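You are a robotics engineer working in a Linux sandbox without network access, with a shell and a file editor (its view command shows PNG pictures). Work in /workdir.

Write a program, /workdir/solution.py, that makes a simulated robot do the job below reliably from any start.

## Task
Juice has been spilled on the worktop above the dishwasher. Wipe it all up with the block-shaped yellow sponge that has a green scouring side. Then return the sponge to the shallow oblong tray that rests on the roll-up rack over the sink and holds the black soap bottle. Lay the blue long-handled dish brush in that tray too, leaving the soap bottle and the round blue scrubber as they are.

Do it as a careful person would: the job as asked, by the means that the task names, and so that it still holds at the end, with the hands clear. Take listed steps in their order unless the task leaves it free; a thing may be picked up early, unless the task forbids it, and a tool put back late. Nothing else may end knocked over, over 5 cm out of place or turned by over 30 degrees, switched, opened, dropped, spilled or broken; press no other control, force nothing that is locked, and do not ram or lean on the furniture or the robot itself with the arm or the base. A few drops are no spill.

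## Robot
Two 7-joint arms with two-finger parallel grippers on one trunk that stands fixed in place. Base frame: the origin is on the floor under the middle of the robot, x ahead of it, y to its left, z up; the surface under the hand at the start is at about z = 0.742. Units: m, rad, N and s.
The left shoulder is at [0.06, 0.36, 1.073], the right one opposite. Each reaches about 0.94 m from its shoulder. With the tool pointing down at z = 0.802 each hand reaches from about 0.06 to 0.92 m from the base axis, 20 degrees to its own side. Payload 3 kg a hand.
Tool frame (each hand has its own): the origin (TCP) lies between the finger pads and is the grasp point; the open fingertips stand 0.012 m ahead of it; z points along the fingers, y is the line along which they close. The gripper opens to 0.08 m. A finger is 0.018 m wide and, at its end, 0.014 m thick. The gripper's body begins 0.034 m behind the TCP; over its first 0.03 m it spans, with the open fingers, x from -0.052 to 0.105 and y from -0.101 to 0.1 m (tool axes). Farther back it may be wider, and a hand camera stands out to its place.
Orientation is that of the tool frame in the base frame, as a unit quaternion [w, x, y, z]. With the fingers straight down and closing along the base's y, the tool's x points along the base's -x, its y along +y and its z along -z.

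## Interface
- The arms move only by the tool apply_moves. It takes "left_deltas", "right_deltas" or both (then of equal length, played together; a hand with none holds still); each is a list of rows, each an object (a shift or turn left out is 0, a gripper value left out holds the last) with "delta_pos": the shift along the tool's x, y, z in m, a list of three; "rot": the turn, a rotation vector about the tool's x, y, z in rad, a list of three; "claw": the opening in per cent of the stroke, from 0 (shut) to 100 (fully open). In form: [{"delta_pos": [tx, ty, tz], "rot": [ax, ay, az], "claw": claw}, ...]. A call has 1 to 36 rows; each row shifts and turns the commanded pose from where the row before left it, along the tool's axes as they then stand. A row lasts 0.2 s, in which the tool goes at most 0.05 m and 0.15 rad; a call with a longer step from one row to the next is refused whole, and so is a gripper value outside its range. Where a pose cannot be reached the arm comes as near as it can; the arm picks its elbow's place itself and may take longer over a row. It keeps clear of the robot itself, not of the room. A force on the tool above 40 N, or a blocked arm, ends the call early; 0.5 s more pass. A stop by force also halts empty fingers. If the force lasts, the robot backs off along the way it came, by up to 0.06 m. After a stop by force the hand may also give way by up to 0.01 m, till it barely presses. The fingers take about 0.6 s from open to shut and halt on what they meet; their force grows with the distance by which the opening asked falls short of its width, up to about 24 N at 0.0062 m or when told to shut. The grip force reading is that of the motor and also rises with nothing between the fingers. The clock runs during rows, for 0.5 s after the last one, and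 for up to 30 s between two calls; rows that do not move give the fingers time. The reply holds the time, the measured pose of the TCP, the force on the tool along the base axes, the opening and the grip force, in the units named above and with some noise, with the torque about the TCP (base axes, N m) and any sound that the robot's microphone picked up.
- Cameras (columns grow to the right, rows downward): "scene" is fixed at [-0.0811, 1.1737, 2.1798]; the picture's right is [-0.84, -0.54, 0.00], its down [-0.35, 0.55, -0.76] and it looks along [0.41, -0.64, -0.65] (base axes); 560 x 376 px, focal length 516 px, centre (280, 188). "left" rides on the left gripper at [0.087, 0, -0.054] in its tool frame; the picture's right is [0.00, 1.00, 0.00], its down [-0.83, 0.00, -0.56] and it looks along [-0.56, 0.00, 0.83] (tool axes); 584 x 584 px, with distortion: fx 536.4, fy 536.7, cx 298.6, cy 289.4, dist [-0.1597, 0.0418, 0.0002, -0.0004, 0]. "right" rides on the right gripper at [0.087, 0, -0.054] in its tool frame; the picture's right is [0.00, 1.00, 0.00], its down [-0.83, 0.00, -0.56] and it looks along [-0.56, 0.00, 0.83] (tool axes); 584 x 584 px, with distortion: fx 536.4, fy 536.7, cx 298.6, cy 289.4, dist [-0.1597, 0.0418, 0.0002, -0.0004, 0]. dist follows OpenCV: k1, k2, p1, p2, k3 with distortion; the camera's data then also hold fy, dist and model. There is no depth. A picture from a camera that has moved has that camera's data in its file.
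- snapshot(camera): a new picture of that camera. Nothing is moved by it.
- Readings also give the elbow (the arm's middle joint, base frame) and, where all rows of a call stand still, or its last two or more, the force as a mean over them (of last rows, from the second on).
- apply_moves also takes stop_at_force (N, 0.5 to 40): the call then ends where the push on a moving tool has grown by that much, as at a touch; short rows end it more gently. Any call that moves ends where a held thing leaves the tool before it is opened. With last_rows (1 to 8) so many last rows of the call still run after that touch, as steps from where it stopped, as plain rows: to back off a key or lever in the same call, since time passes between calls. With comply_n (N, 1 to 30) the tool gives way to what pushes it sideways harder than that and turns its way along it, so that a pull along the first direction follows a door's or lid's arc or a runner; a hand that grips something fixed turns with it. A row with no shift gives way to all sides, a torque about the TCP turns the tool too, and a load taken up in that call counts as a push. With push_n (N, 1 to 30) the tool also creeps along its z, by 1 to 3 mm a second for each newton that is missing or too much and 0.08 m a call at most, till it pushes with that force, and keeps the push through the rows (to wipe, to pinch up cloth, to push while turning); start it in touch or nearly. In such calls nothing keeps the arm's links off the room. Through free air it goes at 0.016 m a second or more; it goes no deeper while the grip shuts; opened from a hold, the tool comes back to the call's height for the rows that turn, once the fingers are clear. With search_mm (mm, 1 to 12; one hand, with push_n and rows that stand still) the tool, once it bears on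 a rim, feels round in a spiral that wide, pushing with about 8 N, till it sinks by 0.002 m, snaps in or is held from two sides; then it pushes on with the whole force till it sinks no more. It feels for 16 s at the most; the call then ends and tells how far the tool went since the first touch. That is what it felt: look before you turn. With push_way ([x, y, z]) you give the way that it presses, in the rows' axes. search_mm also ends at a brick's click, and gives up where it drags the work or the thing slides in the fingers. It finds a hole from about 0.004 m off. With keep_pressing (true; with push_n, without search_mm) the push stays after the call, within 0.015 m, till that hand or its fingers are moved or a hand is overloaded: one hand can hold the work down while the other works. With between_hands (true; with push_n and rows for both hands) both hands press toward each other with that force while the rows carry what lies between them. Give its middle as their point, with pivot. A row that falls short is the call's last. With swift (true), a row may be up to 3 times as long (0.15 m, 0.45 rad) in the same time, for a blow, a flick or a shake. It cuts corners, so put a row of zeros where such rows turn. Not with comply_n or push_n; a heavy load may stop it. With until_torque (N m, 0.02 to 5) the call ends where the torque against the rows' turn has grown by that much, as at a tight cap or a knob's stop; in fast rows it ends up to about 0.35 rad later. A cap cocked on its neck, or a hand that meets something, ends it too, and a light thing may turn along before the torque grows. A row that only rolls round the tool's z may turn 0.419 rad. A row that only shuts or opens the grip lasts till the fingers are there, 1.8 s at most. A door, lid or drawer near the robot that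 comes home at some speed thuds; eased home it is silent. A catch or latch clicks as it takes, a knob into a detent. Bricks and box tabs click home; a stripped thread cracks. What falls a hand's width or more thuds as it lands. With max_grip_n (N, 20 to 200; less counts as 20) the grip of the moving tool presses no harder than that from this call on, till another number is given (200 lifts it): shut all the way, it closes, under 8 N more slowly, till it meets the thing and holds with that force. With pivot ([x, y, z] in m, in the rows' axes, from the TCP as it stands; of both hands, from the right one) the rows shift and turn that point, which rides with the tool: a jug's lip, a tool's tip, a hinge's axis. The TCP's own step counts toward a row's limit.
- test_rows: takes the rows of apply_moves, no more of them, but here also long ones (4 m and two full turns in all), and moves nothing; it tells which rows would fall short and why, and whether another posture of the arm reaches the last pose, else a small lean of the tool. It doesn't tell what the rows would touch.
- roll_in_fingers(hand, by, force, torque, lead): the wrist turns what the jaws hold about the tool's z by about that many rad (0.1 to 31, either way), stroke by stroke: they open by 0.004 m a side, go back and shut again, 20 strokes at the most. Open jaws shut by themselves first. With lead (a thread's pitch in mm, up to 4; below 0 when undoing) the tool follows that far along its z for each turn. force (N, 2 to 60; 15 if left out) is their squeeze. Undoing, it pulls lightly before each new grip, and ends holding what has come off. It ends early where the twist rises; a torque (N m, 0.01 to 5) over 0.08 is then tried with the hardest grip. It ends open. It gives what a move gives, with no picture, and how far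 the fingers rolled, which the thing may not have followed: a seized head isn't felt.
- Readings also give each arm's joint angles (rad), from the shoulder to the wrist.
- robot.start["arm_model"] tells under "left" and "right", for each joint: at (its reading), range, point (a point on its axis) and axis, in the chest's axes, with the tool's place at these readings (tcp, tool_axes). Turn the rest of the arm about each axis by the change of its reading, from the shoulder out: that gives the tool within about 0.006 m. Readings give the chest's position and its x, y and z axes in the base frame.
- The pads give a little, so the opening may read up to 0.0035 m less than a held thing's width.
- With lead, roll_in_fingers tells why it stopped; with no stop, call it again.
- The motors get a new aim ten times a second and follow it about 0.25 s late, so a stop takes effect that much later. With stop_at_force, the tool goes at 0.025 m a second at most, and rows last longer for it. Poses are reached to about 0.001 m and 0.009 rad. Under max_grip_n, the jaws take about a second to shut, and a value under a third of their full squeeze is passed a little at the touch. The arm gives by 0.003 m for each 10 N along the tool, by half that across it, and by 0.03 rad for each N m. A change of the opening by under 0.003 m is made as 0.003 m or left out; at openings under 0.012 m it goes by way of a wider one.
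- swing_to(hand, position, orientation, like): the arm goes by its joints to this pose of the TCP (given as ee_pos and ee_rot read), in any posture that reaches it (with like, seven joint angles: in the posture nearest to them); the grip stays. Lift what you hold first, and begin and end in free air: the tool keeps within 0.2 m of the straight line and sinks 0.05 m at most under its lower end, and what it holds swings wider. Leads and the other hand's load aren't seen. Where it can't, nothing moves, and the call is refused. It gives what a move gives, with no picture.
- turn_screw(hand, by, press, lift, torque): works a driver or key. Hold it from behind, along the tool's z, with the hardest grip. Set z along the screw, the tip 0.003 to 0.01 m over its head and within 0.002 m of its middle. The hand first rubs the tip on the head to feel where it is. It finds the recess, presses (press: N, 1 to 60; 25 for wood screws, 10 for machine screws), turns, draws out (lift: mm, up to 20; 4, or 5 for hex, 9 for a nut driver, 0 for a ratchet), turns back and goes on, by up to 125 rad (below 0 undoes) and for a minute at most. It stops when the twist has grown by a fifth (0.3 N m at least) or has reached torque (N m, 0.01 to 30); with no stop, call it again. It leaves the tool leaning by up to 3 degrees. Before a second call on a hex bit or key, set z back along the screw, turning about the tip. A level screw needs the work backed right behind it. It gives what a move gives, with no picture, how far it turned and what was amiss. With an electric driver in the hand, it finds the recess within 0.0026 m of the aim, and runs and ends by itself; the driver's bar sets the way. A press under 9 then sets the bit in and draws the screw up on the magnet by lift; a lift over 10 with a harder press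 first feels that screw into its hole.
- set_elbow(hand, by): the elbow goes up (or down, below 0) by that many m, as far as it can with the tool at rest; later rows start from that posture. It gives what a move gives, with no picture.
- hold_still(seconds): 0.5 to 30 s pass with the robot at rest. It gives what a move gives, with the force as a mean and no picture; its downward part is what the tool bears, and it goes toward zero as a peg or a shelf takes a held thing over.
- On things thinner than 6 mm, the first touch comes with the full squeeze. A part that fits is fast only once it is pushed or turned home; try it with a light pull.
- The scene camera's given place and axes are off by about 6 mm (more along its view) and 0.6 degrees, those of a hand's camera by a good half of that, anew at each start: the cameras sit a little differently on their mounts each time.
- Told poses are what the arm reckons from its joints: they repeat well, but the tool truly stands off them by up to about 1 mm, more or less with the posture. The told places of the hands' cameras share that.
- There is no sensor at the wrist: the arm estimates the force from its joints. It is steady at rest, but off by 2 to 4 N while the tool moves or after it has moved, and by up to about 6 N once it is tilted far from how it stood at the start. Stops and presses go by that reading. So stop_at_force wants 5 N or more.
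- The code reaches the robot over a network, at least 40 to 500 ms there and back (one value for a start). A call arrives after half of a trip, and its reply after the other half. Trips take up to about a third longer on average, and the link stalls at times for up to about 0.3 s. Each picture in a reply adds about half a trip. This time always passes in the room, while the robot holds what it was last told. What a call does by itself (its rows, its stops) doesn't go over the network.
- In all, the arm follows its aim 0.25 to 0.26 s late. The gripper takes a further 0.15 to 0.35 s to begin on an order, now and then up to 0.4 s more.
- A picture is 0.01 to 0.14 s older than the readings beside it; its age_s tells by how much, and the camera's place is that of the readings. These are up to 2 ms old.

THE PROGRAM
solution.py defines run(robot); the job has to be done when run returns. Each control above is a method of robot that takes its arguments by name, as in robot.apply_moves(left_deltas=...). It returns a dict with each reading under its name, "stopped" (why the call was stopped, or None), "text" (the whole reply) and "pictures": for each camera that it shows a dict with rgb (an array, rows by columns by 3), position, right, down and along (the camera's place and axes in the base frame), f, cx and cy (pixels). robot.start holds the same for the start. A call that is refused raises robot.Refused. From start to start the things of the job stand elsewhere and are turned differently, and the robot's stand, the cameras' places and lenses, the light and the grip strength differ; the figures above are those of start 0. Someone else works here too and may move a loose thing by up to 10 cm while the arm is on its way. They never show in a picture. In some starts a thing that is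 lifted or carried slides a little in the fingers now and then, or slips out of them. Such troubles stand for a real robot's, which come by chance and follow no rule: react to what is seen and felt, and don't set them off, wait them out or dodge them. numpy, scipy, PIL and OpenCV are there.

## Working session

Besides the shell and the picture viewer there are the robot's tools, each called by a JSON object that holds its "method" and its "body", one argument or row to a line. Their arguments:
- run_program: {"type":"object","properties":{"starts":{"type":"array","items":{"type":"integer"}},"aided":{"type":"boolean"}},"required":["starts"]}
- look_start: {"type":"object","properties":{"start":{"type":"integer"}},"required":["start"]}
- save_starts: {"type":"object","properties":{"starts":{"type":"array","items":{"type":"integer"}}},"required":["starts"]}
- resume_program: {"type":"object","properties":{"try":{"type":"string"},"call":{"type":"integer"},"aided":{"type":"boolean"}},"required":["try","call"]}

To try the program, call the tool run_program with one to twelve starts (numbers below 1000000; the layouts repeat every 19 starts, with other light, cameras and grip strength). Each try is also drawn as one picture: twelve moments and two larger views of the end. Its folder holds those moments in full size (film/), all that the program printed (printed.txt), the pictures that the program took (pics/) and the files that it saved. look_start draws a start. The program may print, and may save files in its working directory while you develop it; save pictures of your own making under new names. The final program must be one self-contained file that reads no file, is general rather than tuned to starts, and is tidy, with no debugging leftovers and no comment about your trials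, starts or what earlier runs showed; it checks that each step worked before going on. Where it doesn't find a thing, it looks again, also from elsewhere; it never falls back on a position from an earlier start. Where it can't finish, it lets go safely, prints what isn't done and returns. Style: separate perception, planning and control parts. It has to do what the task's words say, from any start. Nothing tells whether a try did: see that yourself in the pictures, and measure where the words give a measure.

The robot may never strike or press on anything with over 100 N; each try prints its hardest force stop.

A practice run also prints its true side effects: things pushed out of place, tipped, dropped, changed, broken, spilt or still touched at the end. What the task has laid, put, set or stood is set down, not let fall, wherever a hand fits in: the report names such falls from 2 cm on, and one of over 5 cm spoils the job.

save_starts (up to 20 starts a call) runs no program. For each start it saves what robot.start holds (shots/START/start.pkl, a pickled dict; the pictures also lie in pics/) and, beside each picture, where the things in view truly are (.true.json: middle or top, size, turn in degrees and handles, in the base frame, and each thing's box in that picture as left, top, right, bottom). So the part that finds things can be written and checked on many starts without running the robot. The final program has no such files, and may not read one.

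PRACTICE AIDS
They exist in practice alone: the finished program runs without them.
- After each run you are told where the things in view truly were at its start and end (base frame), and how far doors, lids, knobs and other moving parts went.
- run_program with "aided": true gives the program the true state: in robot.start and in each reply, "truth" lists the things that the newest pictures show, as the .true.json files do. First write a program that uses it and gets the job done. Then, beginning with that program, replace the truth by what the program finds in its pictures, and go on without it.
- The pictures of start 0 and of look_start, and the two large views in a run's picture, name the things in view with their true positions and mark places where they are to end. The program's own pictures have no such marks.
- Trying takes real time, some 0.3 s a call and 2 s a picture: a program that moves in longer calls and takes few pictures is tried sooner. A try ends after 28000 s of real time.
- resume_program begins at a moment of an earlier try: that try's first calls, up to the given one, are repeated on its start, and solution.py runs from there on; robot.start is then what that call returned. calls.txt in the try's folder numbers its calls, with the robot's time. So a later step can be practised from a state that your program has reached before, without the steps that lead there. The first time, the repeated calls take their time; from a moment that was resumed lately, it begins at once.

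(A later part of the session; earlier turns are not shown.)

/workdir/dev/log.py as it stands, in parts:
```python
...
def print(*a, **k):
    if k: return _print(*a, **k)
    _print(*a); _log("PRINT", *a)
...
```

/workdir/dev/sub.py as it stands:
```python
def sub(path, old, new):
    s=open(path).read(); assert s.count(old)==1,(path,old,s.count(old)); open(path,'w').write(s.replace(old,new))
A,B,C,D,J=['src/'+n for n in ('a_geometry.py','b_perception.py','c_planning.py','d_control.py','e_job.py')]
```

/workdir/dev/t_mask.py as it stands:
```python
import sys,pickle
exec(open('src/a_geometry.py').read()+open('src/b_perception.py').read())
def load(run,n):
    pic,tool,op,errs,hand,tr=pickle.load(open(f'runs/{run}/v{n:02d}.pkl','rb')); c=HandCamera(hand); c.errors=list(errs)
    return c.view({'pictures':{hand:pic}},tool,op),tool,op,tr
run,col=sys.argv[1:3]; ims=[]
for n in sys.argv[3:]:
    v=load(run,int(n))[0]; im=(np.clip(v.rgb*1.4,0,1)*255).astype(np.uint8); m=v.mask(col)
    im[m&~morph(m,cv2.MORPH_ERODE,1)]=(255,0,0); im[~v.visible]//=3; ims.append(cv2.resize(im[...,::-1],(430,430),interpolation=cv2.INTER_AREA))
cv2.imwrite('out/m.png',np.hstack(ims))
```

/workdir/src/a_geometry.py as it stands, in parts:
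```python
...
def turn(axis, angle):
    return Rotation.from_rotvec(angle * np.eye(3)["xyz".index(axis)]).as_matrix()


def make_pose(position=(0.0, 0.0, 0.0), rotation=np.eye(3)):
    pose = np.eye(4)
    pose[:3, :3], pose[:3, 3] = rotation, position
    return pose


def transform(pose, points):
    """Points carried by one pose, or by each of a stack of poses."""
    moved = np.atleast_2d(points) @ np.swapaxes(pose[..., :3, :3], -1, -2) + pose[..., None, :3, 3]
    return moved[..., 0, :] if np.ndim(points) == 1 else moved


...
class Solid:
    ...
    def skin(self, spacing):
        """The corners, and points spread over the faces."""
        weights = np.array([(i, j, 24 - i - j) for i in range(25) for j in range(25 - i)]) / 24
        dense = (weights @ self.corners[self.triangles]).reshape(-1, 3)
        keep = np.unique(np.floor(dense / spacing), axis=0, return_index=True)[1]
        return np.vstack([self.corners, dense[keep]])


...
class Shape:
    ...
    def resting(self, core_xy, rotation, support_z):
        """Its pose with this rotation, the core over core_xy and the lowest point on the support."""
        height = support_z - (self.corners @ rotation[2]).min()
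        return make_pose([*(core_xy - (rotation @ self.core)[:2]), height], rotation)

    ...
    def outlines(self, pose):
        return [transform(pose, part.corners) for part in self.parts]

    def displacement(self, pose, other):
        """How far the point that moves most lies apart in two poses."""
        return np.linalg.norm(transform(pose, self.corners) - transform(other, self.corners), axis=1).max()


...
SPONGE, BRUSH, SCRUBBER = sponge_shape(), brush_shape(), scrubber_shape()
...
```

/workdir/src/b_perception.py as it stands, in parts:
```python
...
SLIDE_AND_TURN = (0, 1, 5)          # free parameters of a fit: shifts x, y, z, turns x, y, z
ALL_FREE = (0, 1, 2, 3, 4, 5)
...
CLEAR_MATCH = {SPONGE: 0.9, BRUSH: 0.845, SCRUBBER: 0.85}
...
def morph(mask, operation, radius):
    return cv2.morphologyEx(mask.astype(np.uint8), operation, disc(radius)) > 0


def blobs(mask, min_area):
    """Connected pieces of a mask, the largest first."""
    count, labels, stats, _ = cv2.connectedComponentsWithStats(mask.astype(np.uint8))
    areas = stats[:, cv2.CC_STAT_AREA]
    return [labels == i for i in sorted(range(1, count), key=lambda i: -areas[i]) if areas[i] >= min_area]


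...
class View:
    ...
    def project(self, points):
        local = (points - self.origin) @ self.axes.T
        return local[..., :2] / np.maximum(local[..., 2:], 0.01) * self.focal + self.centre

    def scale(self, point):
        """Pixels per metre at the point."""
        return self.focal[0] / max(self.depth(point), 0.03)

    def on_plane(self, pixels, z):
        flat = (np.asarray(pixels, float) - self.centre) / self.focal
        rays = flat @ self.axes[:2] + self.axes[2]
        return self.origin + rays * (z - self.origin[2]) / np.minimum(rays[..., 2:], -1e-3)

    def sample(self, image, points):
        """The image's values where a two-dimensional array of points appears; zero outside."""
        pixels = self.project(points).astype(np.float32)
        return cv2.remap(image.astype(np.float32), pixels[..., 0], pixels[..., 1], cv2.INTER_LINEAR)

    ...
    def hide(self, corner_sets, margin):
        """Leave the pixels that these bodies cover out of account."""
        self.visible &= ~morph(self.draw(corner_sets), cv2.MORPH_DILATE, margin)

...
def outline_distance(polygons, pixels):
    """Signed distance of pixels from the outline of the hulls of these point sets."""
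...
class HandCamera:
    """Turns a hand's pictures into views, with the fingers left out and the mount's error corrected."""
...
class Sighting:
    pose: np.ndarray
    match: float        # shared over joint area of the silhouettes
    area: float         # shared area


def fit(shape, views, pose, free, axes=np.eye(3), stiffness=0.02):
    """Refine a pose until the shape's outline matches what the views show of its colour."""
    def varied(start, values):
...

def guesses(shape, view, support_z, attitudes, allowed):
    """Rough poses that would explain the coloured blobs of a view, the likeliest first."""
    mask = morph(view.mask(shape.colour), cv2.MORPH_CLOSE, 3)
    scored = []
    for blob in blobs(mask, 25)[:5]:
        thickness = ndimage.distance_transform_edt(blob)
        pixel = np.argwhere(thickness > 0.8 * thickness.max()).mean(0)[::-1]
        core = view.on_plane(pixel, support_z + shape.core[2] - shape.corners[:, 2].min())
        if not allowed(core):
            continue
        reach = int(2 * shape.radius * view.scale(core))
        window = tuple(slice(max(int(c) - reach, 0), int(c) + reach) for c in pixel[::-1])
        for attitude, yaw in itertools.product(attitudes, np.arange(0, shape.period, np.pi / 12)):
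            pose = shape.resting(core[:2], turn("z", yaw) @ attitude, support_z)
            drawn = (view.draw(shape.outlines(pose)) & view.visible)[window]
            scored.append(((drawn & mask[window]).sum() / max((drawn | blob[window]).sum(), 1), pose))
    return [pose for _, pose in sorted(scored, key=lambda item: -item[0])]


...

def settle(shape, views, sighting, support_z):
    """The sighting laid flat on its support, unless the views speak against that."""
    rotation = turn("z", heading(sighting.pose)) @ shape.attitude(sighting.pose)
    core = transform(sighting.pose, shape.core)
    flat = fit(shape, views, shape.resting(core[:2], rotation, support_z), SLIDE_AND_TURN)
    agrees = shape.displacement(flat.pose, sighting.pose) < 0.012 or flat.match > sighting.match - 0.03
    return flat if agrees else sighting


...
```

{"method": "run_program", "body": {
  "starts": [144,135,145,140,143,148],
  "aided": true
}}

```text
start 144: the program ran to its end; ended at 285 s after 208 calls; force stops 0; side effects: none; picture: runs/013_start144/film.png
truly, at the start (base frame, m): sponge middle [0.73, 0.35, 0.929]; sponge tray top [0.907, -0.153, 0.932], turned -90.0 degrees; dish brush middle [0.873, 0.206, 0.94], turned -43.0 degrees; rack rod middle [0.853, -0.182, 0.925], turned to 0.0 degrees (shut 0.0, open 42.0); rack rod middle [0.853, -0.167, 0.925], turned to -0.0 degrees (shut 0.0, open 42.0); rack rod middle [0.853, -0.197, 0.925], turned to -0.0 degrees (shut 0.0, open 42.0); rack rod middle [0.853, -0.152, 0.925], turned to -0.0 degrees (shut 0.0, open 42.0); rack rod middle [0.853, -0.212, 0.925], turned to 0.0 degrees (shut 0.0, open 42.0); rack rod middle [0.853, -0.137, 0.925], turned to 0.0 degrees (shut 0.0, open 42.0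); rack rod middle [0.853, -0.228, 0.925], turned to -0.0 degrees (shut 0.0, open 42.0); rack rod middle [0.853, -0.122, 0.925], turned to 0.0 degrees (shut 0.0, open 42.0); rack rod middle [0.853, -0.243, 0.925], turned to -0.0 degrees (shut 0.0, open 42.0); rack rod middle [0.853, -0.107, 0.925], turned to 0.0 degrees (shut 0.0, open 42.0); rack rod middle [0.853, -0.092, 0.925], turned to -0.0 degrees (shut 0.0, open 42.0); rack rod middle [0.853, -0.077, 0.925], turned to -0.0 degrees (shut 0.0, open 42.0); rack rod middle [0.853, -0.061, 0.925], turned to 0.0 degrees (shut 0.0, open 42.0)
truly, at the end (base frame, m): sponge middle [0.796, -0.131, 0.946]; dish brush middle [0.858, -0.209, 0.958], turned 174.0 degrees
truly, parts that move: rack rod turns from 0 (shut) to 42 (open) degrees: 0 at the start, 0 to 0 on the way, -0 at the end; rack rod turns from 0 (shut) to 42 (open) degrees: -0 at the start, -0 to -0 on the way, 0 at the end; rack rod turns from 0 (shut) to 42 (open) degrees: -0 at the start, -0 to -0 on the way, -0 at the end; rack rod turns from 0 (shut) to 42 (open) degrees: -0 at the start, -0 to -0 on the way, -0 at the end; rack rod turns from 0 (shut) to 42 (open) degrees: 0 at the start, 0 to 0 on the way, 0 at the end; rack rod turns from 0 (shut) to 42 (open) degrees: 0 at the start, 0 to 0 on the way, -0 at the end; rack rod turns from 0 (shut) to 42 (open) degrees: -0 at the start, -0 to -0 on the way, -0 at the end; rack rod turns from 0 (shut) to 42 (open) degrees: 0 at the start, 0 to 0 on the way, 0 at the end
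trying again: the left arm was stopped in row 4 (left hand): the held thing left the tool; the commanded pose is now the measured one
trying again: the right arm was stopped in row 4 (right hand): the held thing left the tool; the commanded pose is now the measured one
trying again: the right arm was stopped in row 4 (right hand): the held thing left the tool; the commanded pose is now the measured one
done: the juice is wiped up, sponge and brush lie in the tray

start 135: the program ran to its end; ended at 187 s after 126 calls; force stops 0; side effects: none; picture: runs/013_start135/film.png
truly, at the start (base frame, m): sponge middle [0.53, 0.4, 0.929]; sponge tray top [0.707, -0.103, 0.932], turned -90.0 degrees; dish brush middle [0.637, 0.463, 0.94], turned -87.0 degrees; scrubber grip middle [0.728, -0.088, 1.0], turned -78.0 degrees; rack rod middle [0.653, -0.087, 0.925], turned to 0.0 degrees (shut 0.0, open 42.0); rack rod middle [0.653, -0.072, 0.925], turned to 0.0 degrees (shut 0.0, open 42.0); rack rod middle [0.653, -0.102, 0.925], turned to -0.0 degrees (shut 0.0, open 42.0); rack rod middle [0.653, -0.057, 0.925], turned to 0.0 degrees (shut 0.0, open 42.0); rack rod middle [0.653, -0.117, 0.925], turned to -0.0 degrees (shut 0.0, open 42.0); rack rod middle [0.653, -0.042, 0.925], turned to -0.0 degrees (shut 0.0, open 42.0); rack rod middle [0.653, -0.132, 0.925], turned to 0.0 degrees (shut 0.0, open 42.0); rack rod middle [0.653, -0.027, 0.925], turned to -0.0 degrees (shut 0.0, open 42.0); rack rod middle [0.653, -0.147, 0.925], turned to -0.0 degrees (shut 0.0, open 42.0); rack rod middle [0.653, -0.011, 0.925], turned to 0.0 degrees (shut 0.0, open 42.0); rack rod middle [0.653, -0.162, 0.925], turned to 0.0 degrees (shut 0.0, open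 42.0); paper towel roll middle [0.816, 0.612, 1.062], turned -90.0 degrees
truly, at the end (base frame, m): sponge middle [0.598, -0.081, 0.946]; dish brush middle [0.662, -0.159, 0.958], turned 175.0 degrees; pull-down spray head middle [0.691, -0.406, 1.174], slid to -0.0 (shut 0.0, open 0.058); tap spout middle [0.813, -0.406, 1.251], turned to 0.0 degrees (shut 0.0, open 35.0); roll-up drying rack middle [0.653, -0.238, 0.924], turned -90.0 degrees; rack rod middle [0.653, -0.193, 0.925], turned to -0.0 degrees (shut 0.0, open 42.0); rack rod middle [0.653, -0.178, 0.925], turned to -0.0 degrees (shut 0.0, open 42.0)
truly, parts that move: rack rod turns from 0 (shut) to 42 (open) degrees: 0 at the start, 0 to 0 on the way, 0 at the end; rack rod turns from 0 (shut) to 42 (open) degrees: 0 at the start, 0 to 0 on the way, 0 at the end; rack rod turns from 0 (shut) to 42 (open) degrees: -0 at the start, -0 to -0 on the way, -0 at the end; rack rod turns from 0 (shut) to 42 (open) degrees: 0 at the start, 0 to 0 on the way, 0 at the end; rack rod turns from 0 (shut) to 42 (open) degrees: -0 at the start, -0 to -0 on the way, 0 at the end; rack rod turns from 0 (shut) to 42 (open) degrees: -0 at the start, -0 to -0 on the way, -0 at the end; rack rod turns from 0 (shut) to 42 (open) degrees: 0 at the start, 0 to 0 on the way, -0 at the end; rack rod turns from 0 (shut) to 42 (open) degrees: -0 at the start, -0 to -0 on the way, -0 at the end
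done: the juice is wiped up, sponge and brush lie in the tray

start 145: the program ran to its end; ended at 234 s after 67 calls; force stops 0; side effects: none; picture: runs/013_start145/film.png
truly, at the start (base frame, m): sponge middle [0.58, 0.3, 0.929]; sponge tray top [0.757, -0.203, 0.932], turned -90.0 degrees; dish brush middle [0.742, 0.011, 0.94], turned -36.0 degrees; rack rod middle [0.703, -0.232, 0.925], turned to 0.0 degrees (shut 0.0, open 42.0); rack rod middle [0.703, -0.247, 0.925], turned to -0.0 degrees (shut 0.0, open 42.0); rack rod middle [0.703, -0.217, 0.925], turned to -0.0 degrees (shut 0.0, open 42.0); rack rod middle [0.703, -0.262, 0.925], turned to 0.0 degrees (shut 0.0, open 42.0); rack rod middle [0.703, -0.202, 0.925], turned to -0.0 degrees (shut 0.0, open 42.0); rack rod middle [0.703, -0.278, 0.925], turned to -0.0 degrees (shut 0.0, open 42.0); rack rod middle [0.703, -0.187, 0.925], turned to 0.0 degrees (shut 0.0, open 42.0); rack rod middle [0.703, -0.293, 0.925], turned to -0.0 degrees (shut 0.0, open 42.0); rack rod middle [0.703, -0.172, 0.925], turned to 0.0 degrees (shut 0.0, open 42.0); rack rod middle [0.703, -0.157, 0.925], turned to 0.0 degrees (shut 0.0, open 42.0); rack rod middle [0.703, -0.142, 0.925], turned to -0.0 degrees (shut 0.0, open 42.0); scrubber grip middle [0.778, -0.188, 1.0], turned -78.0 degrees; rack rod middle [0.703, -0.127, 0.925], turned to -0.0 degrees (shut 0.0, open 42.0)
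truly, at the end (base frame, m): sponge middle [0.58, 0.3, 0.929]; dish brush middle [0.742, 0.011, 0.94], turned -36.0 degrees; pull-down spray head middle [0.741, -0.506, 1.174], slid to -0.0 (shut 0.0, open 0.058); roll-up drying rack middle [0.703, -0.338, 0.924], turned -90.0 degrees; rack rod middle [0.703, -0.293, 0.925], turned to -0.0 degrees (shut 0.0, open 42.0); rack rod middle [0.703, -0.278, 0.925], turned to -0.0 degrees (shut 0.0, open 42.0); rack rod middle [0.703, -0.262, 0.925], turned to 0.0 degrees (shut 0.0, open 42.0); rack rod middle [0.703, -0.247, 0.925], turned to -0.0 degrees (shut 0.0, open 42.0); rack rod middle [0.703, -0.232, 0.925], turned to 0.0 degrees (shut 0.0, open 42.0); rack rod middle [0.703, -0.217, 0.925], turned to -0.0 degrees (shut 0.0, open 42.0)
truly, parts that move: rack rod turns from 0 (shut) to 42 (open) degrees: 0 at the start, 0 to 0 on the way, 0 at the end; rack rod turns from 0 (shut) to 42 (open) degrees: -0 at the start, -0 to -0 on the way, -0 at the end; rack rod turns from 0 (shut) to 42 (open) degrees: -0 at the start, -0 to -0 on the way, -0 at the end; rack rod turns from 0 (shut) to 42 (open) degrees: 0 at the start, 0 to 0 on the way, 0 at the end; rack rod turns from 0 (shut) to 42 (open) degrees: -0 at the start, -0 to -0 on the way, -0 at the end; rack rod turns from 0 (shut) to 42 (open) degrees: -0 at the start, -0 to -0 on the way, -0 at the end; rack rod turns from 0 (shut) to 42 (open) degrees: 0 at the start, 0 to 0 on the way, 0 at the end; rack rod turns from 0 (shut) to 42 (open) degrees: -0 at the start, -0 to -0 on the way, -0 at the end
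giving up: the dish brush was not found
not done: wiping up the juice; laying the sponge in the tray; laying the dish brush in the tray

start 140: the program ran to its end; ended at 239 s after 152 calls; force stops 0; side effects: none; picture: runs/013_start140/film.png
truly, at the start (base frame, m): sponge middle [0.58, 0.3, 0.929]; sponge tray top [0.757, -0.203, 0.932], turned -90.0 degrees; dish brush middle [0.755, 0.291, 0.94], turned -12.0 degrees; pull-down spray head middle [0.741, -0.506, 1.174], slid to -0.0 (shut 0.0, open 0.058); rack rod middle [0.703, -0.293, 0.925], turned to -0.0 degrees (shut 0.0, open 42.0); roll-up drying rack middle [0.703, -0.338, 0.924], turned -90.0 degrees; rack rod middle [0.703, -0.278, 0.925], turned to -0.0 degrees (shut 0.0, open 42.0); rack rod middle [0.703, -0.262, 0.925], turned to 0.0 degrees (shut 0.0, open 42.0); rack rod middle [0.703, -0.247, 0.925], turned to -0.0 degrees (shut 0.0, open 42.0); rack rod middle [0.703, -0.232, 0.925], turned to 0.0 degrees (shut 0.0, open 42.0); rack rod middle [0.703, -0.217, 0.925], turned to -0.0 degrees (shut 0.0, open 42.0); scrubber grip middle [0.778, -0.188, 1.0], turned -78.0 degrees; rack rod middle [0.703, -0.202, 0.925], turned to -0.0 degrees (shut 0.0, open 42.0); rack rod middle [0.703, -0.187, 0.925], turned to 0.0 degrees (shut 0.0, open 42.0); soap pump middle [0.892, -0.216, 1.147], slid to -0.0 (shut 0.0, open 0.011); sponge tray middle [0.757, -0.203, 0.938], turned -88.0 degrees
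truly, at the end (base frame, m): sponge middle [0.646, -0.183, 0.946]; dish brush middle [0.706, -0.261, 0.958], turned 175.0 degrees; pull-down spray head middle [0.741, -0.506, 1.174], slid to -0.0 (shut 0.0, open 0.058); roll-up drying rack middle [0.703, -0.338, 0.924], turned -90.0 degrees; rack rod middle [0.703, -0.293, 0.925], turned to -0.0 degrees (shut 0.0, open 42.0); rack rod middle [0.703, -0.278, 0.925], turned to -0.0 degrees (shut 0.0, open 42.0); rack rod middle [0.703, -0.262, 0.925], turned to 0.0 degrees (shut 0.0, open 42.0); rack rod middle [0.703, -0.247, 0.925], turned to -0.0 degrees (shut 0.0, open 42.0); rack rod middle [0.703, -0.232, 0.925], turned to -0.0 degrees (shut 0.0, open 42.0); rack rod middle [0.703, -0.217, 0.925], turned to 0.0 degrees (shut 0.0, open 42.0)
truly, parts that move: pull-down spray head slides from 0 (shut) to 58 (open) mm: -0 at the start, -0 to -0 on the way, -0 at the end; rack rod turns from 0 (shut) to 42 (open) degrees: -0 at the start, -0 to -0 on the way, -0 at the end; rack rod turns from 0 (shut) to 42 (open) degrees: -0 at the start, -0 to -0 on the way, -0 at the end; rack rod turns from 0 (shut) to 42 (open) degrees: 0 at the start, 0 to 0 on the way, 0 at the end; rack rod turns from 0 (shut) to 42 (open) degrees: -0 at the start, -0 to -0 on the way, -0 at the end; rack rod turns from 0 (shut) to 42 (open) degrees: 0 at the start, 0 to 0 on the way, -0 at the end; rack rod turns from 0 (shut) to 42 (open) degrees: -0 at the start, -0 to -0 on the way, 0 at the end; rack rod turns from 0 (shut) to 42 (open) degrees: -0 at the start, -0 to -0 on the way, -0 at the end
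done: the juice is wiped up, sponge and brush lie in the tray

start 143: the program ran to its end; ended at 193 s after 128 calls; force stops 0; side effects: none; picture: runs/013_start143/film.png
truly, at the start (base frame, m): sponge middle [0.48, 0.35, 0.929]; sponge tray top [0.657, -0.153, 0.932], turned -90.0 degrees; dish brush middle [0.672, 0.134, 0.94], turned -123.0 degrees; soap pump middle [0.792, -0.166, 1.147], slid to -0.0 (shut 0.0, open 0.011); scrubber grip middle [0.678, -0.138, 1.0], turned -78.0 degrees; pull-down spray head middle [0.641, -0.456, 1.174], slid to -0.0 (shut 0.0, open 0.058); pot scrubber middle [0.678, -0.138, 0.953]; dish soap bottle middle [0.792, -0.16, 1.027], turned -90.0 degrees; rack rod middle [0.603, -0.182, 0.925], turned to 0.0 degrees (shut 0.0, open 42.0); rack rod middle [0.603, -0.167, 0.925], turned to -0.0 degrees (shut 0.0, open 42.0); rack rod middle [0.603, -0.197, 0.925], turned to -0.0 degrees (shut 0.0, open 42.0); sponge tray middle [0.657, -0.153, 0.938], turned -88.0 degrees; rack rod middle [0.603, -0.152, 0.925], turned to -0.0 degrees (shut 0.0, open 42.0); rack rod middle [0.603, -0.212, 0.925], turned to 0.0 degrees (shut 0.0, open 42.0); rack rod middle [0.603, -0.137, 0.925], turned to 0.0 degrees (shut 0.0, open 42.0); rack rod middle [0.603, -0.228, 0.925], turned to -0.0 degrees (shut 0.0, open 42.0)
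truly, at the end (base frame, m): sponge middle [0.553, -0.129, 0.946]; sponge tray top [0.657, -0.153, 0.932], turned -90.0 degrees; dish brush middle [0.609, -0.204, 0.958], turned 176.0 degrees; pull-down spray head middle [0.641, -0.456, 1.174], slid to -0.0 (shut 0.0, open 0.058); tap spout middle [0.763, -0.456, 1.251], turned to 0.0 degrees (shut 0.0, open 35.0); roll-up drying rack middle [0.603, -0.288, 0.924], turned -90.0 degrees; rack rod middle [0.603, -0.243, 0.925], turned to -0.0 degrees (shut 0.0, open 42.0); rack rod middle [0.603, -0.228, 0.925], turned to -0.0 degrees (shut 0.0, open 42.0); paper towel roll middle [0.766, 0.562, 1.062], turned -90.0 degrees; rack rod middle [0.603, -0.212, 0.925], turned to 0.0 degrees (shut 0.0, open 42.0); rack rod middle [0.603, -0.197, 0.925], turned to -0.0 degrees (shut 0.0, open 42.0); rack rod middle [0.603, -0.182, 0.925], turned to -0.0 degrees (shut 0.0, open 42.0); rack rod middle [0.603, -0.167, 0.925], turned to 0.0 degrees (shut 0.0, open 42.0); rack rod middle [0.603, -0.152, 0.925], turned to -0.0 degrees (shut 0.0, open 42.0); paper towel holder middle [0.766, 0.562, 1.078], turned -90.0 degrees; rack rod middle [0.603, -0.137, 0.925], turned to -0.0 degrees (shut 0.0, open 42.0)
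truly, parts that move: soap pump slides from 0 (shut) to 11 (open) mm: -0 at the start, -0 to -0 on the way, -0 at the end; pull-down spray head slides from 0 (shut) to 58 (open) mm: -0 at the start, -0 to -0 on the way, -0 at the end; rack rod turns from 0 (shut) to 42 (open) degrees: 0 at the start, 0 to 0 on the way, -0 at the end; rack rod turns from 0 (shut) to 42 (open) degrees: -0 at the start, -0 to -0 on the way, 0 at the end; rack rod turns from 0 (shut) to 42 (open) degrees: -0 at the start, -0 to -0 on the way, -0 at the end; rack rod turns from 0 (shut) to 42 (open) degrees: -0 at the start, -0 to -0 on the way, -0 at the end; rack rod turns from 0 (shut) to 42 (open) degrees: 0 at the start, 0 to 0 on the way, 0 at the end; rack rod turns from 0 (shut) to 42 (open) degrees: 0 at the start, 0 to 0 on the way, -0 at the end
done: the juice is wiped up, sponge and brush lie in the tray

start 148: the program ran to its end; ended at 230 s after 152 calls; force stops 0; side effects: none; picture: runs/013_start148/film.png
truly, at the start (base frame, m): sponge middle [0.73, 0.35, 0.929]; sponge tray top [0.907, -0.153, 0.932], turned -90.0 degrees; dish brush middle [0.98, 0.217, 0.94], turned 168.0 degrees; rack rod middle [0.853, -0.243, 0.925], turned to -0.0 degrees (shut 0.0, open 42.0); roll-up drying rack middle [0.853, -0.288, 0.924], turned -90.0 degrees; rack rod middle [0.853, -0.228, 0.925], turned to -0.0 degrees (shut 0.0, open 42.0); rack rod middle [0.853, -0.212, 0.925], turned to 0.0 degrees (shut 0.0, open 42.0); rack rod middle [0.853, -0.197, 0.925], turned to -0.0 degrees (shut 0.0, open 42.0); rack rod middle [0.853, -0.182, 0.925], turned to 0.0 degrees (shut 0.0, open 42.0); rack rod middle [0.853, -0.167, 0.925], turned to -0.0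 degrees (shut 0.0, open 42.0); rack rod middle [0.853, -0.152, 0.925], turned to -0.0 degrees (shut 0.0, open 42.0); rack rod middle [0.853, -0.137, 0.925], turned to 0.0 degrees (shut 0.0, open 42.0); rack rod middle [0.853, -0.122, 0.925], turned to 0.0 degrees (shut 0.0, open 42.0); rack rod middle [0.853, -0.107, 0.925], turned to 0.0 degrees (shut 0.0, open 42.0); scrubber grip middle [0.928, -0.138, 1.0], turned -78.0 degrees; rack rod middle [0.853, -0.092, 0.925], turned to -0.0 degrees (shut 0.0, open 42.0)
truly, at the end (base frame, m): sponge middle [0.796, -0.132, 0.946]; dish brush middle [0.861, -0.209, 0.958], turned 174.0 degrees
truly, parts that move: rack rod turns from 0 (shut) to 42 (open) degrees: -0 at the start, -0 to -0 on the way, -0 at the end; rack rod turns from 0 (shut) to 42 (open) degrees: -0 at the start, -0 to -0 on the way, -0 at the end; rack rod turns from 0 (shut) to 42 (open) degrees: 0 at the start, 0 to 0 on the way, 0 at the end; rack rod turns from 0 (shut) to 42 (open) degrees: -0 at the start, -0 to -0 on the way, -0 at the end; rack rod turns from 0 (shut) to 42 (open) degrees: 0 at the start, 0 to 0 on the way, -0 at the end; rack rod turns from 0 (shut) to 42 (open) degrees: -0 at the start, -0 to -0 on the way, -0 at the end; rack rod turns from 0 (shut) to 42 (open) degrees: -0 at the start, -0 to -0 on the way, -0 at the end; rack rod turns from 0 (shut) to 42 (open) degrees: 0 at the start, 0 to 0 on the way, -0 at the end
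done: the juice is wiped up, sponge and brush lie in the tray
```

```bash
cd /workdir; grep -v "mv " runs/013_start145/log.txt | cut -c1-170 | head -40; echo; grep -h "PLAN\|PRINT\|SLID True\|LOOK_FOR\|left the tool\|settle dish" runs/013_start144/log.txt | cut -c1-150
```

```text
   0.0    look l v01
   0.0    look r v02
   0.0   spot scrubber m 0.85 at [ 0.782 -0.187  0.972] yaw 123 tilt 0 bottom 0.9320
   4.7    look r v03
   7.7    look r v04
   7.7   measure scrubber m 0.91 at [ 0.78  -0.188  0.971] yaw 126 tilt 2 bottom 0.9295
   7.7   settle scrubber m 0.91 at [ 0.78  -0.188  0.971] yaw 126 tilt 0 bottom 0.9312
   7.7 MEASURE_TRAY (True, array([ 0.759, -0.202,  0.931]), np.float64(1.4), array([ 0.78 , -0.188,  0.931]), array([ 0.878, -0.212,  0.931]), [np.float64(0.9142155261265
  15.5    look l v05
  18.6    look l v06
  18.6   spot dish brush m 0.75 at [ 0.805 -0.038  0.947] yaw -39 tilt 0 bottom 0.9142 ERR [124.8 -98.8  -1.1] yaw -2.9
  18.6   spot sponge m 0.99 at [0.58  0.3   0.928] yaw 92 tilt 0 bottom 0.9142 ERR [ 0.5 -0.4 -0.8] yaw -0.4
  23.2    look l v07
  26.3    look l v08
  26.3   measure dish brush m 0.81 at [ 0.805 -0.035  0.948] yaw 143 tilt 3 bottom 0.9151 ERR [ 0.8  2.2 -0.2] yaw -1.3
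  38.7    look l v09
  41.8    look l v10
  41.8   measure dish brush m 0.67 at [ 0.806 -0.036  0.95 ] yaw -101 tilt 8 bottom 0.9182 ERR [  48.6 -124.9   12.9] yaw -65.0
  54.2    look l v11
  57.2    look l v12
  57.2   measure dish brush m 0.82 at [ 0.806 -0.036  0.949] yaw 143 tilt 4 bottom 0.9133 ERR [ 0.5  0.  -0.4] yaw -1.1
  69.4    look l v13
  72.3    look l v14
  72.3   measure dish brush m 0.67 at [ 0.806 -0.036  0.95 ] yaw -112 tilt 8 bottom 0.9183 ERR [  34.5 -120.7   12.1] yaw -75.6
  83.8    look l v15
  86.8    look l v16
  86.8   measure dish brush m 0.84 at [ 0.806 -0.036  0.949] yaw 143 tilt 4 bottom 0.9145 ERR [ 0.4 -0.1  0.1] yaw -0.8
  98.8    look l v17
 101.7    look l v18
 101.7   measure dish brush m 0.67 at [ 0.806 -0.036  0.949] yaw -100 tilt 11 bottom 0.9162 ERR [  50.3 -125.3   16.8] yaw -64.0
 113.0    look l v19
 116.0    look l v20
 116.0   measure dish brush m 0.82 at [ 0.806 -0.036  0.949] yaw 143 tilt 5 bottom 0.9134 ERR [ 0.4 -0.1 -0.4] yaw -0.8
 128.0    look l v21
 130.9    look l v22
 130.9   measure dish brush m 0.66 at [ 0.806 -0.036  0.95 ] yaw -102 tilt 9 bottom 0.9181 ERR [  47.2 -124.7   13.5] yaw -66.1
 142.5    look l v23
 145.4    look l v24
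 145.4   measure dish brush m 0.82 at [ 0.806 -0.036  0.949] yaw 143 tilt 3 bottom 0.9130 ERR [ 0.9  0.1 -0.8] yaw -1.2
 157.5    look l v25

  21.7   settle dish brush m 0.86 at [0.932 0.15  0.945] yaw 136 tilt 0 bottom 0.9127 ERR [ 2.2 -1.9 -2.7] yaw -0.7
  26.2 PLAN sponge left site [0.    0.    0.011] tilt/yaw [ 0.     0.    -1.539] goal [0.742 0.067 0.929] -150 cost 2.8 strokes 6
  38.5    mv l 1  [0.7292, 0.3504, 0.9391] F [-0.5, 0.6, 4.1] w 0.0348 9.1 stopped in row 1 (left hand): the held thing left the tool; the commanded p
  70.3 HAS_SLID True
  71.8 HAS_SLID True
  93.9 LOOK_FOR_JUICE (0.0, None)
  93.9 PLAN sponge right site [0.    0.    0.007] tilt/yaw [-0.    -0.15   0.549] goal [ 0.795 -0.132  0.944] 1 cost 1.9 strokes 0
 107.3    mv r 1  [0.7422, 0.0664, 0.937] F [0.3, 0.2, 2.7] w 0.035 9.0 stopped in row 1 (right hand): the held thing left the tool; the commanded pos
 126.6 PLAN dish brush left site [0.07  0.    0.051] tilt/yaw [ 0.456 -0.279 -0.831] goal [0.619 0.067 0.914] 0 cost 7.5 strokes 0
 144.1    mv l 33  [0.863, 0.1848, 0.9946] F [2.4, 1.3, 0.8] w 0.0122 0.0 stopped in row 4 (left hand): the held thing left the tool; the commanded po
 144.1 PRINT trying again: the left arm was stopped in row 4 (left hand): the held thing left the tool; the commanded pose is now the measured one
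 153.9   settle dish brush m 0.85 at [0.911 0.146 0.947] yaw 122 tilt 0 bottom 0.9145 ERR [ 1.4 -0.9 -0.8] yaw -1.3
 153.9 PLAN dish brush left site [0.07  0.    0.051] tilt/yaw [ 0.301 -0.145 -1.04 ] goal [0.619 0.067 0.914] 0 cost 7.3 strokes 0
 189.9   settle dish brush m 0.87 at [0.62  0.067 0.947] yaw -1 tilt 0 bottom 0.9145 ERR [-1.1 -0.8 -0.8] yaw -0.4
 189.9 PLAN dish brush right site [0.007 0.    0.046] tilt/yaw [ 0.053 -0.073  0.571] goal [ 0.772 -0.201  0.929] -6 cost 2.2 strokes 0
 206.1    mv r 4  [0.6217, 0.0672, 1.02] F [1.1, -0.4, 0.2] w 0.0439 0.1 stopped in row 4 (right hand): the held thing left the tool; the commanded po
 206.1 PRINT trying again: the right arm was stopped in row 4 (right hand): the held thing left the tool; the commanded pose is now the measured one
 215.0   settle dish brush m 0.88 at [0.625 0.048 0.947] yaw 3 tilt 0 bottom 0.9145 ERR [-2.1 -1.3 -0.8] yaw -0.3
 215.0 PLAN dish brush right site [0.007 0.    0.046] tilt/yaw [ 0.053 -0.073  0.643] goal [ 0.772 -0.201  0.929] -6 cost 2.2 strokes 0
 226.0    mv r 4  [0.6283, 0.0476, 1.0193] F [1.2, -0.5, -0.8] w 0.0418 0.1 stopped in row 4 (right hand): the held thing left the tool; the commanded
 226.0 PRINT trying again: the right arm was stopped in row 4 (right hand): the held thing left the tool; the commanded pose is now the measured one
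 235.3   settle dish brush m 0.88 at [0.62  0.051 0.947] yaw -1 tilt 0 bottom 0.9145 ERR [-1.5 -0.5 -0.8] yaw -0.2
 235.3 PLAN dish brush right site [0.007 0.    0.046] tilt/yaw [ 0.053 -0.073  0.575] goal [ 0.772 -0.201  0.929] -6 cost 2.2 strokes 0
 264.7   settle dish brush m 0.89 at [ 0.777 -0.201  0.964] yaw -6 tilt 0 bottom 0.9315 ERR [-2.2 -0.9 -1.8] yaw -0.2
 283.2 LOOK_FOR_JUICE (0.0, None)
 285.5 PRINT done: the juice is wiped up, sponge and brush lie in the tray
```

```bash
cd /workdir; python3 dev/t_mask.py 013_start145 blue 8 9 10
```

```text
(no output)
```

View /workdir/out/m.png

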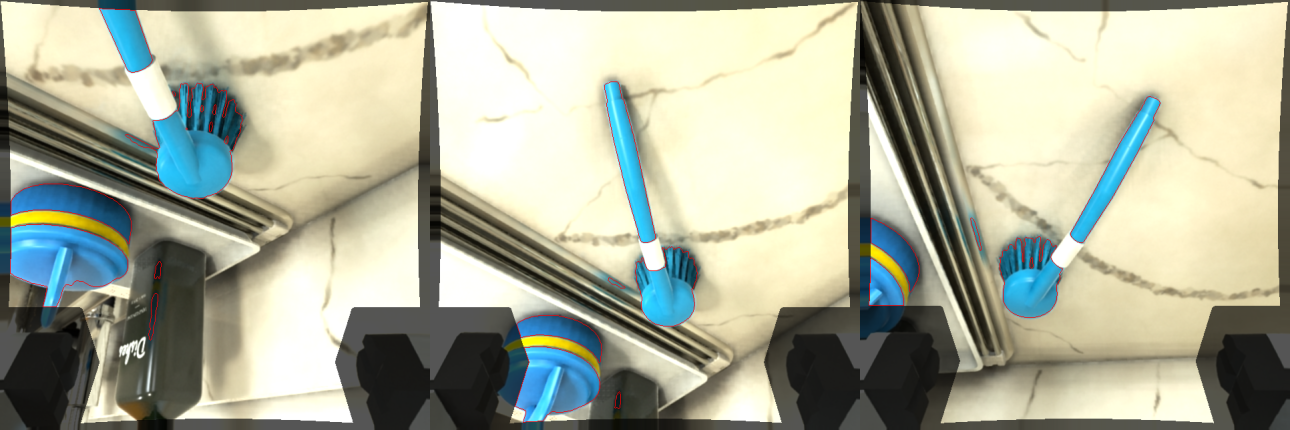

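```bash
cd /workdir; python3 - <<'E'
exec(open('dev/sub.py').read())
s=open(B).read()
a=s.index('def guesses('); b=s.index('def settle(')
s=s[:a]+'''def guesses(shape, view, support_z, attitude, allowed):
    """Up to two distinct rough poses that would explain the coloured blobs of a view, the likeliest first."""
    mask = morph(view.mask(shape.colour), cv2.MORPH_CLOSE, 3)
    gap = ndimage.distance_transform_edt(view.visible & ~mask)
    coloured = np.argwhere(mask)[:, ::-1].astype(float)
    scored = []
    for blob in blobs(mask, 25)[:4]:
        thickness = ndimage.distance_transform_edt(blob)
        pixel = np.argwhere(thickness > 0.8 * thickness.max()).mean(0)[::-1]
        core = view.on_plane(pixel, support_z + ((shape.core - shape.corners) @ attitude[2]).max())
        nearby = coloured[np.linalg.norm(coloured - pixel, axis=1) < 2.5 * shape.radius * view.scale(core)]
        if not allowed(core) or not len(nearby):
            continue
        nearby, tolerance = nearby[::len(nearby) // 200 + 1], 0.01 * view.scale(core)
        for yaw in np.arange(0, shape.period, np.pi / 24):
            pose = shape.resting(core[:2], turn("z", yaw) @ attitude, support_z)
            unexplained = outline_distance([view.project(corners) for corners in shape.outlines(pose)], nearby)
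            unseen = view.sample(gap, transform(pose, shape.skin[::3])[None])
            score = np.prod([np.exp(-(np.maximum(miss, 0) / tolerance) ** 2).mean() for miss in (unexplained, unseen)])
            scored.append((score, pose))
    poses = [pose for _, pose in sorted(scored, key=lambda item: -item[0])]
    return poses[:1] + list(itertools.islice((p for p in poses if shape.displacement(p, poses[0]) > 0.07), 1))


def spot(shape, views, support_z, allowed):
    """The best rough sighting that any one of the views gives, or None."""
    sightings = [fit(shape, [view], pose, SLIDE_AND_TURN) for view in views
                 for pose in guesses(shape, view, support_z, shape.attitudes[0], allowed)]
    sightings = [s for s in sightings if s.match > 0.4 and allowed(transform(s.pose, shape.core))]
    return max(sightings, key=Sighting.merit, default=None)


def measure(shape, views, support_z, allowed):
    """The full pose from close views, or None; unusual attitudes are tried where the usual one fits badly."""
    best = None
    for attitude in shape.attitudes:
        sightings = [fit(shape, views, pose, SLIDE_AND_TURN)
                     for view in views for pose in guesses(shape, view, support_z, attitude, allowed)]
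        if sightings:
            sighting = fit(shape, views, max(sightings, key=Sighting.merit).pose, ALL_FREE)
            best = max(filter(None, (best, sighting)), key=Sighting.merit)
            if best.match > CLEAR_MATCH[shape]:
                break
    return best


'''+s[b:]
open(B,'w').write(s)
sub(B,'''    area: float         # shared area
''','''    area: float         # shared area

    def merit(self):
        return self.match ** 2 * self.area
''')
sub(B,"cv2.remap(image.astype(np.float32), pixels","cv2.remap(np.asarray(image, np.float32), pixels")
sub(B,"    gap = ndimage.distance_transform_edt(view.visible & ~mask)\n","    gap = ndimage.distance_transform_edt(view.visible & ~mask).astype(np.float32)\n")
E
cat > dev/t_meas.py <<'E'
import sys,pickle,re,glob,time,os
exec(open('src/a_geometry.py').read()+open('src/b_perception.py').read())
np.set_printoptions(precision=1,suppress=True)
def load(run,n):
    pic,tool,op,errs,hand,tr=pickle.load(open(f'{run}/v{n:02d}.pkl','rb')); c=HandCamera(hand); c.errors=list(errs)
    return c.view({'pictures':{hand:pic}},tool,op),tr
want=sys.argv[1]; S={'brush':BRUSH,'sponge':SPONGE,'scrubber':SCRUBBER}[want]
for run in sys.argv[2:]:
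    f=run+'/log.txt' if os.path.exists(run+'/log.txt') else run+'/printed.txt'
    last=[]; scr=None; k=0
    for l in open(f):
        m=re.search(r'look . v(\d+)',l)
        if m: last=(last+[int(m[1])])[-2:]
        m=re.search(r'settle scrubber.*at \[(.*?)\] yaw (\S+)',l)
        if m: scr=make_pose(np.array(m[1].split(),float)-[0,0,0.04],turn('z',np.radians(float(m[2]))))
        m=re.search(r'(measure|spot) '+S.name+r' m (\S+) at \[(.*?)\]',l)
        if not m or scr is None and S is not SCRUBBER: continue
        k+=1
        if k>9 and '009' not in run: break
        vs,tr=zip(*[load(run,n) for n in last]); c=np.array(m[3].split(),float)
        if S is not SCRUBBER:
            for v in vs: v.hide(SCRUBBER.outlines(scr),8)
        z=0.931 if c[1]<(scr[1,3]+0.07 if scr is not None else 1) else 0.914
        t0=time.time(); r=(measure if m[1]=='measure' else spot)(S,vs,z,lambda p:np.linalg.norm((p-c)[:2])<(0.15 if S is SCRUBBER else 0.6)); t=time.time()-t0
        x=[t for T in tr for t in (T or []) if t['name']==(S.name if S is not SCRUBBER else 'pot scrubber')]
        if r is None: print(run[5:],m[1],last,'NONE'); continue
        p=transform(r.pose,np.array([0.082,0,0.025]) if S is BRUSH else S.core)
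        print(run[5:],m[1],last,'was',m[2],'now %.2f'%r.match,'tilt %.0f'%np.degrees(np.arccos(min(1,r.pose[2,2]))),(p-x[0]['centre'])*1e3 if x else '','%.1fs'%t)
E
(python3 dev/t_meas.py brush runs/013_start145 runs/009_start0 runs/013_start144 > out/a.txt &  python3 dev/t_meas.py brush runs/012* runs/013_start1{35,40,43,48} > out/b.txt; wait); cat out/a.txt out/b.txt
```

```text
013_start145 spot [5, 6] was 0.75 now 0.91 tilt 0 [ 3.6 -4.9 -1.3] 0.5s
013_start145 measure [7, 8] was 0.81 now 0.81 tilt 2 [ 0.8  1.8 -0.1] 6.4s
013_start145 measure [9, 10] was 0.67 now 0.84 tilt 3 [ 1.  -0.7 -1.6] 6.4s
013_start145 measure [11, 12] was 0.82 now 0.83 tilt 3 [ 0.6  0.1 -0.5] 6.3s
013_start145 measure [13, 14] was 0.67 now 0.84 tilt 4 [ 0.9 -1.3 -0.2] 6.2s
013_start145 measure [15, 16] was 0.84 now 0.84 tilt 4 [ 0.5 -0.1  0.1] 6.1s
013_start145 measure [17, 18] was 0.67 now 0.83 tilt 4 [ 1.1 -0.6 -2.1] 6.2s
013_start145 measure [19, 20] was 0.82 now 0.82 tilt 1 [ 1.4  1.3 -0.6] 6.4s
013_start145 measure [21, 22] was 0.66 now 0.84 tilt 4 [ 0.9 -1.2 -0.3] 6.5s
009_start0 spot [5, 6] was 0.88 now 0.85 tilt 0 [-5.  -1.3 -1.3] 0.6s
009_start0 measure [7, 8] was 0.86 now 0.86 tilt 0 [-1.7 -1.  -2.4] 1.1s
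009_start0 measure [42, 43] was 0.87 now 0.87 tilt 1 [-2.8 -1.9 -2.7] 1.1s
009_start0 measure [44, 45] was 0.86 now 0.86 tilt 2 [-1.8 -2.  -2.6] 1.1s
009_start0 measure [64, 65] was 0.88 now 0.88 tilt 2 [-1.8  1.2 -1.6] 1.1s
009_start0 measure [72, 73] was 0.86 now 0.86 tilt 2 [-3.   1.3 -2.6] 1.1s
009_start0 measure [92, 93] was 0.87 now 0.87 tilt 2 [-2.7 -1.6 -1.6] 1.1s
009_start0 measure [100, 101] was 0.82 now 0.88 tilt 93 [-2.8 -0.2 -1. ] 3.3s
009_start0 measure [102, 103] was 0.89 now 0.89 tilt 92 [-0.8  0.9 -2.8] 1.2s
009_start0 measure [104, 105] was 0.88 now 0.88 tilt 94 [-2.3  1.3 -0.6] 3.3s
009_start0 measure [112, 113] was 0.88 now 0.88 tilt 93 [-2.3  0.9 -0.4] 3.4s
009_start0 measure [150, 151] was 0.84 now 0.88 tilt 93 [-1.6  1.2 -0.8] 3.3s
013_start144 spot [5, 6] was 0.86 now 0.87 tilt 0 [ 2.6 -5.  -1.3] 0.5s
013_start144 measure [7, 8] was 0.89 now 0.89 tilt 3 [-0.4 -2.   1.1] 1.1s
013_start144 measure [38, 39] was 0.85 now 0.85 tilt 2 [ 0.2 -0.4 -0.3] 1.2s
013_start144 measure [46, 47] was 0.87 now 0.87 tilt 2 [-1.4 -0.1  0.6] 1.1s
013_start144 measure [51, 52] was 0.88 now 0.88 tilt 2 [-2.  -1.6 -0.7] 1.1s
013_start144 measure [56, 57] was 0.88 now 0.88 tilt 0 [-1.5 -0.3 -1.3] 1.2s
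013_start144 measure [65, 66] was 0.89 now 0.89 tilt 4 [-1.8  0.2 -1.9] 1.3s
012_start114 spot [5, 6] was 0.86 now 0.86 tilt 0 [-3.2  0.7 -1.3] 0.5s
012_start114 measure [7, 8] was 0.87 now 0.87 tilt 3 [-2.2 -0.2 -1.4] 1.1s
012_start114 measure [41, 42] was 0.87 now 0.87 tilt 1 [-1.3  0.5 -1. ] 1.2s
012_start120 spot [5, 6] was 0.85 now 0.85 tilt 0 [-7.7  4.9 -1.3] 0.5s
012_start120 measure [7, 8] was 0.87 now 0.87 tilt 6 [-1.5  0.8 -3.1] 1.1s
012_start120 measure [40, 41] was 0.86 now 0.86 tilt 2 [-2.   1.7 -3. ] 1.1s
012_start120 measure [49, 50] was 0.90 now 0.90 tilt 2 [-2.1  0.7 -0.4] 1.2s
013_start135 spot [5, 6] was 0.87 now 0.87 tilt 0 [-1.4  0.3 -1.3] 0.6s
013_start135 measure [7, 8] was 0.86 now 0.86 tilt 2 [-2.1 -0.  -0.4] 1.1s
013_start135 measure [41, 42] was 0.87 now 0.87 tilt 3 [-0.2 -0.8 -1.7] 1.4s
013_start140 spot [5, 6] was 0.93 now 0.93 tilt 0 [ 0.2  1.1 -1.3] 0.5s
013_start140 measure [7, 8] was 0.85 now 0.85 tilt 3 [ 0.3  0.  -0.3] 1.1s
013_start140 measure [40, 41] was 0.88 now 0.88 tilt 3 [-2.2  1.   0.7] 1.1s
013_start140 measure [49, 50] was 0.88 now 0.88 tilt 0 [-2.4 -1.  -0.5] 1.2s
013_start143 spot [5, 6] was 0.88 now 0.88 tilt 0 [-2.1  0.6 -1.3] 0.5s
013_start143 measure [7, 8] was 0.86 now 0.87 tilt 1 [-2.   2.2  1.3] 1.0s
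013_start143 measure [42, 43] was 0.88 now 0.88 tilt 1 [-2.6  0.4  2. ] 1.2s
013_start148 spot [5, 6] was 0.84 now 0.85 tilt 0 [-4.1  0.5 -1.3] 0.5s
013_start148 measure [7, 8] was 0.88 now 0.88 tilt 4 [-2.6  2.8 -2.6] 1.1s
013_start148 measure [40, 41] was 0.88 now 0.88 tilt 1 [-1.9  0.8 -0.4] 1.1s
013_start148 measure [49, 50] was 0.91 now 0.91 tilt 1 [-2.6 -0.7  1.9] 1.3s
```

```bash
cd /workdir; (python3 dev/t_meas.py sponge runs/012* runs/013* > out/a.txt &  python3 dev/t_meas.py scrubber runs/012* runs/013* > out/b.txt; wait); awk '{print $1,$2,$6,$8,$10,$11,$12,$13,$14,$15}' out/a.txt | sort -k4 -n | head -8; cat out/b.txt | cut -c1-100; ls shots | tr '\n' ' '; cat dev/sheet.py | head -20
```

```text
012_start120 measure 0.96 0.96 1 [-0.5 -1.5 0.4] 0.9s 
012_start120 measure 0.96 0.96 2 [-0.4 -1. -0. ] 0.9s
012_start114 measure 0.97 0.97 2 [-0.8 -0.4 0.4] 0.9s 
012_start120 measure 0.97 0.97 0 [-0.6 1.6 -2.6] 1.0s 
013_start140 measure 0.97 0.97 2 [-0.8 -0.3 1.1] 0.9s 
012_start114 measure 0.98 0.98 0 [-0.9 -0.2 -1.1] 0.9s 
012_start114 measure 0.98 0.98 2 [-0.4 -0.2 -0.3] 1.0s 
012_start114 measure 0.98 0.98 2 [-1.4 0.7 -1.6] 0.9s 
012_start114 spot [1, 2] was 0.89 now 0.91 tilt 0  0.4s
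012_start114 measure [3, 4] was 0.92 now 0.92 tilt 1 [ 0.8  0.  16.8] 1.1s
012_start114 measure [43, 44] was 0.85 now 0.85 tilt 1 [ 0.3 -0.2 18.9] 1.2s
012_start120 spot [1, 2] was 0.81 now 0.81 tilt 0  0.3s
012_start120 measure [3, 4] was 0.86 now 0.86 tilt 6  1.2s
012_start120 measure [51, 52] was 0.80 now 0.80 tilt 7  1.2s
013_start135 spot [1, 2] was 0.84 now 0.84 tilt 0  0.3s
013_start135 measure [3, 4] was 0.91 now 0.91 tilt 1 [ 1.2 -0.5 16.7] 1.3s
013_start135 measure [43, 44] was 0.86 now 0.86 tilt 2 [ 1.1 -0.3 17.3] 1.2s
013_start140 spot [1, 2] was 0.95 now 0.84 tilt 0  0.3s
013_start140 measure [3, 4] was 0.92 now 0.92 tilt 0 [ 1.4 -1.  15.3] 1.1s
013_start140 measure [51, 52] was 0.88 now 0.88 tilt 1 [ 1.2 -1.1 16.2] 1.1s
013_start143 spot [1, 2] was 0.98 now 0.98 tilt 0 [ 1.3  1.1 18. ] 0.3s
013_start143 measure [3, 4] was 0.91 now 0.92 tilt 2 [ 1.2  1.3 17.5] 1.2s
013_start143 measure [44, 45] was 0.84 now 0.84 tilt 1 [-0.3  0.7 20.9] 1.2s
013_start144 spot [1, 2] was 0.78 now 0.77 tilt 0  0.3s
013_start144 measure [3, 4] was 0.81 now 0.81 tilt 4  1.2s
013_start144 measure [67, 68] was 0.76 now 0.76 tilt 4  1.0s
013_start145 spot [1, 2] was 0.85 now 0.85 tilt 0  0.3s
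013_start145 measure [3, 4] was 0.91 now 0.92 tilt 3 [ 2.3  0.2 17. ] 1.0s
013_start148 spot [1, 2] was 0.87 now 0.62 tilt 0  0.3s
013_start148 measure [3, 4] was 0.80 now 0.79 tilt 4  1.0s
013_start148 measure [51, 52] was 0.75 now 0.75 tilt 2  1.0s
0 1 10 11 12 13 14 15 16 17 18 2 3 4 5 6 7 8 9 import pickle,json,numpy as np,cv2,sys
def load(s): return pickle.load(open(f'/workdir/shots/{s}/start.pkl','rb'))
def truth(s): return json.load(open(f'/workdir/shots/{s}/pics/000_scene.true.json'))['things']
if __name__=='__main__':
    for cam in ['scene','left','right']:
        ims=[]
        for s in range(19):
            im=load(s)['pictures'][cam]['rgb'].copy()
            if cam!='scene': im=cv2.resize(im,(380,380),interpolation=cv2.INTER_AREA)
            cv2.putText(im,str(s),(5,25),0,0.8,(255,0,0),2)
            ims.append(im)
        ims.append(ims[0]*0)
        if cam=='scene':
            for k in range(2):
                sub=ims[k*10:(k+1)*10]+[ims[0]*0]*2
                cv2.imwrite(f'out/sheet_{cam}{k}.png',np.vstack([np.hstack(sub[i*3:i*3+3]) for i in range(4)])[...,::-1])
        else:
            cv2.imwrite(f'out/sheet_{cam}.png',np.vstack([np.hstack(ims[i*5:i*5+5]) for i in range(4)])[...,::-1])
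    for s in range(19):
        d=load(s); t=truth(s)
```

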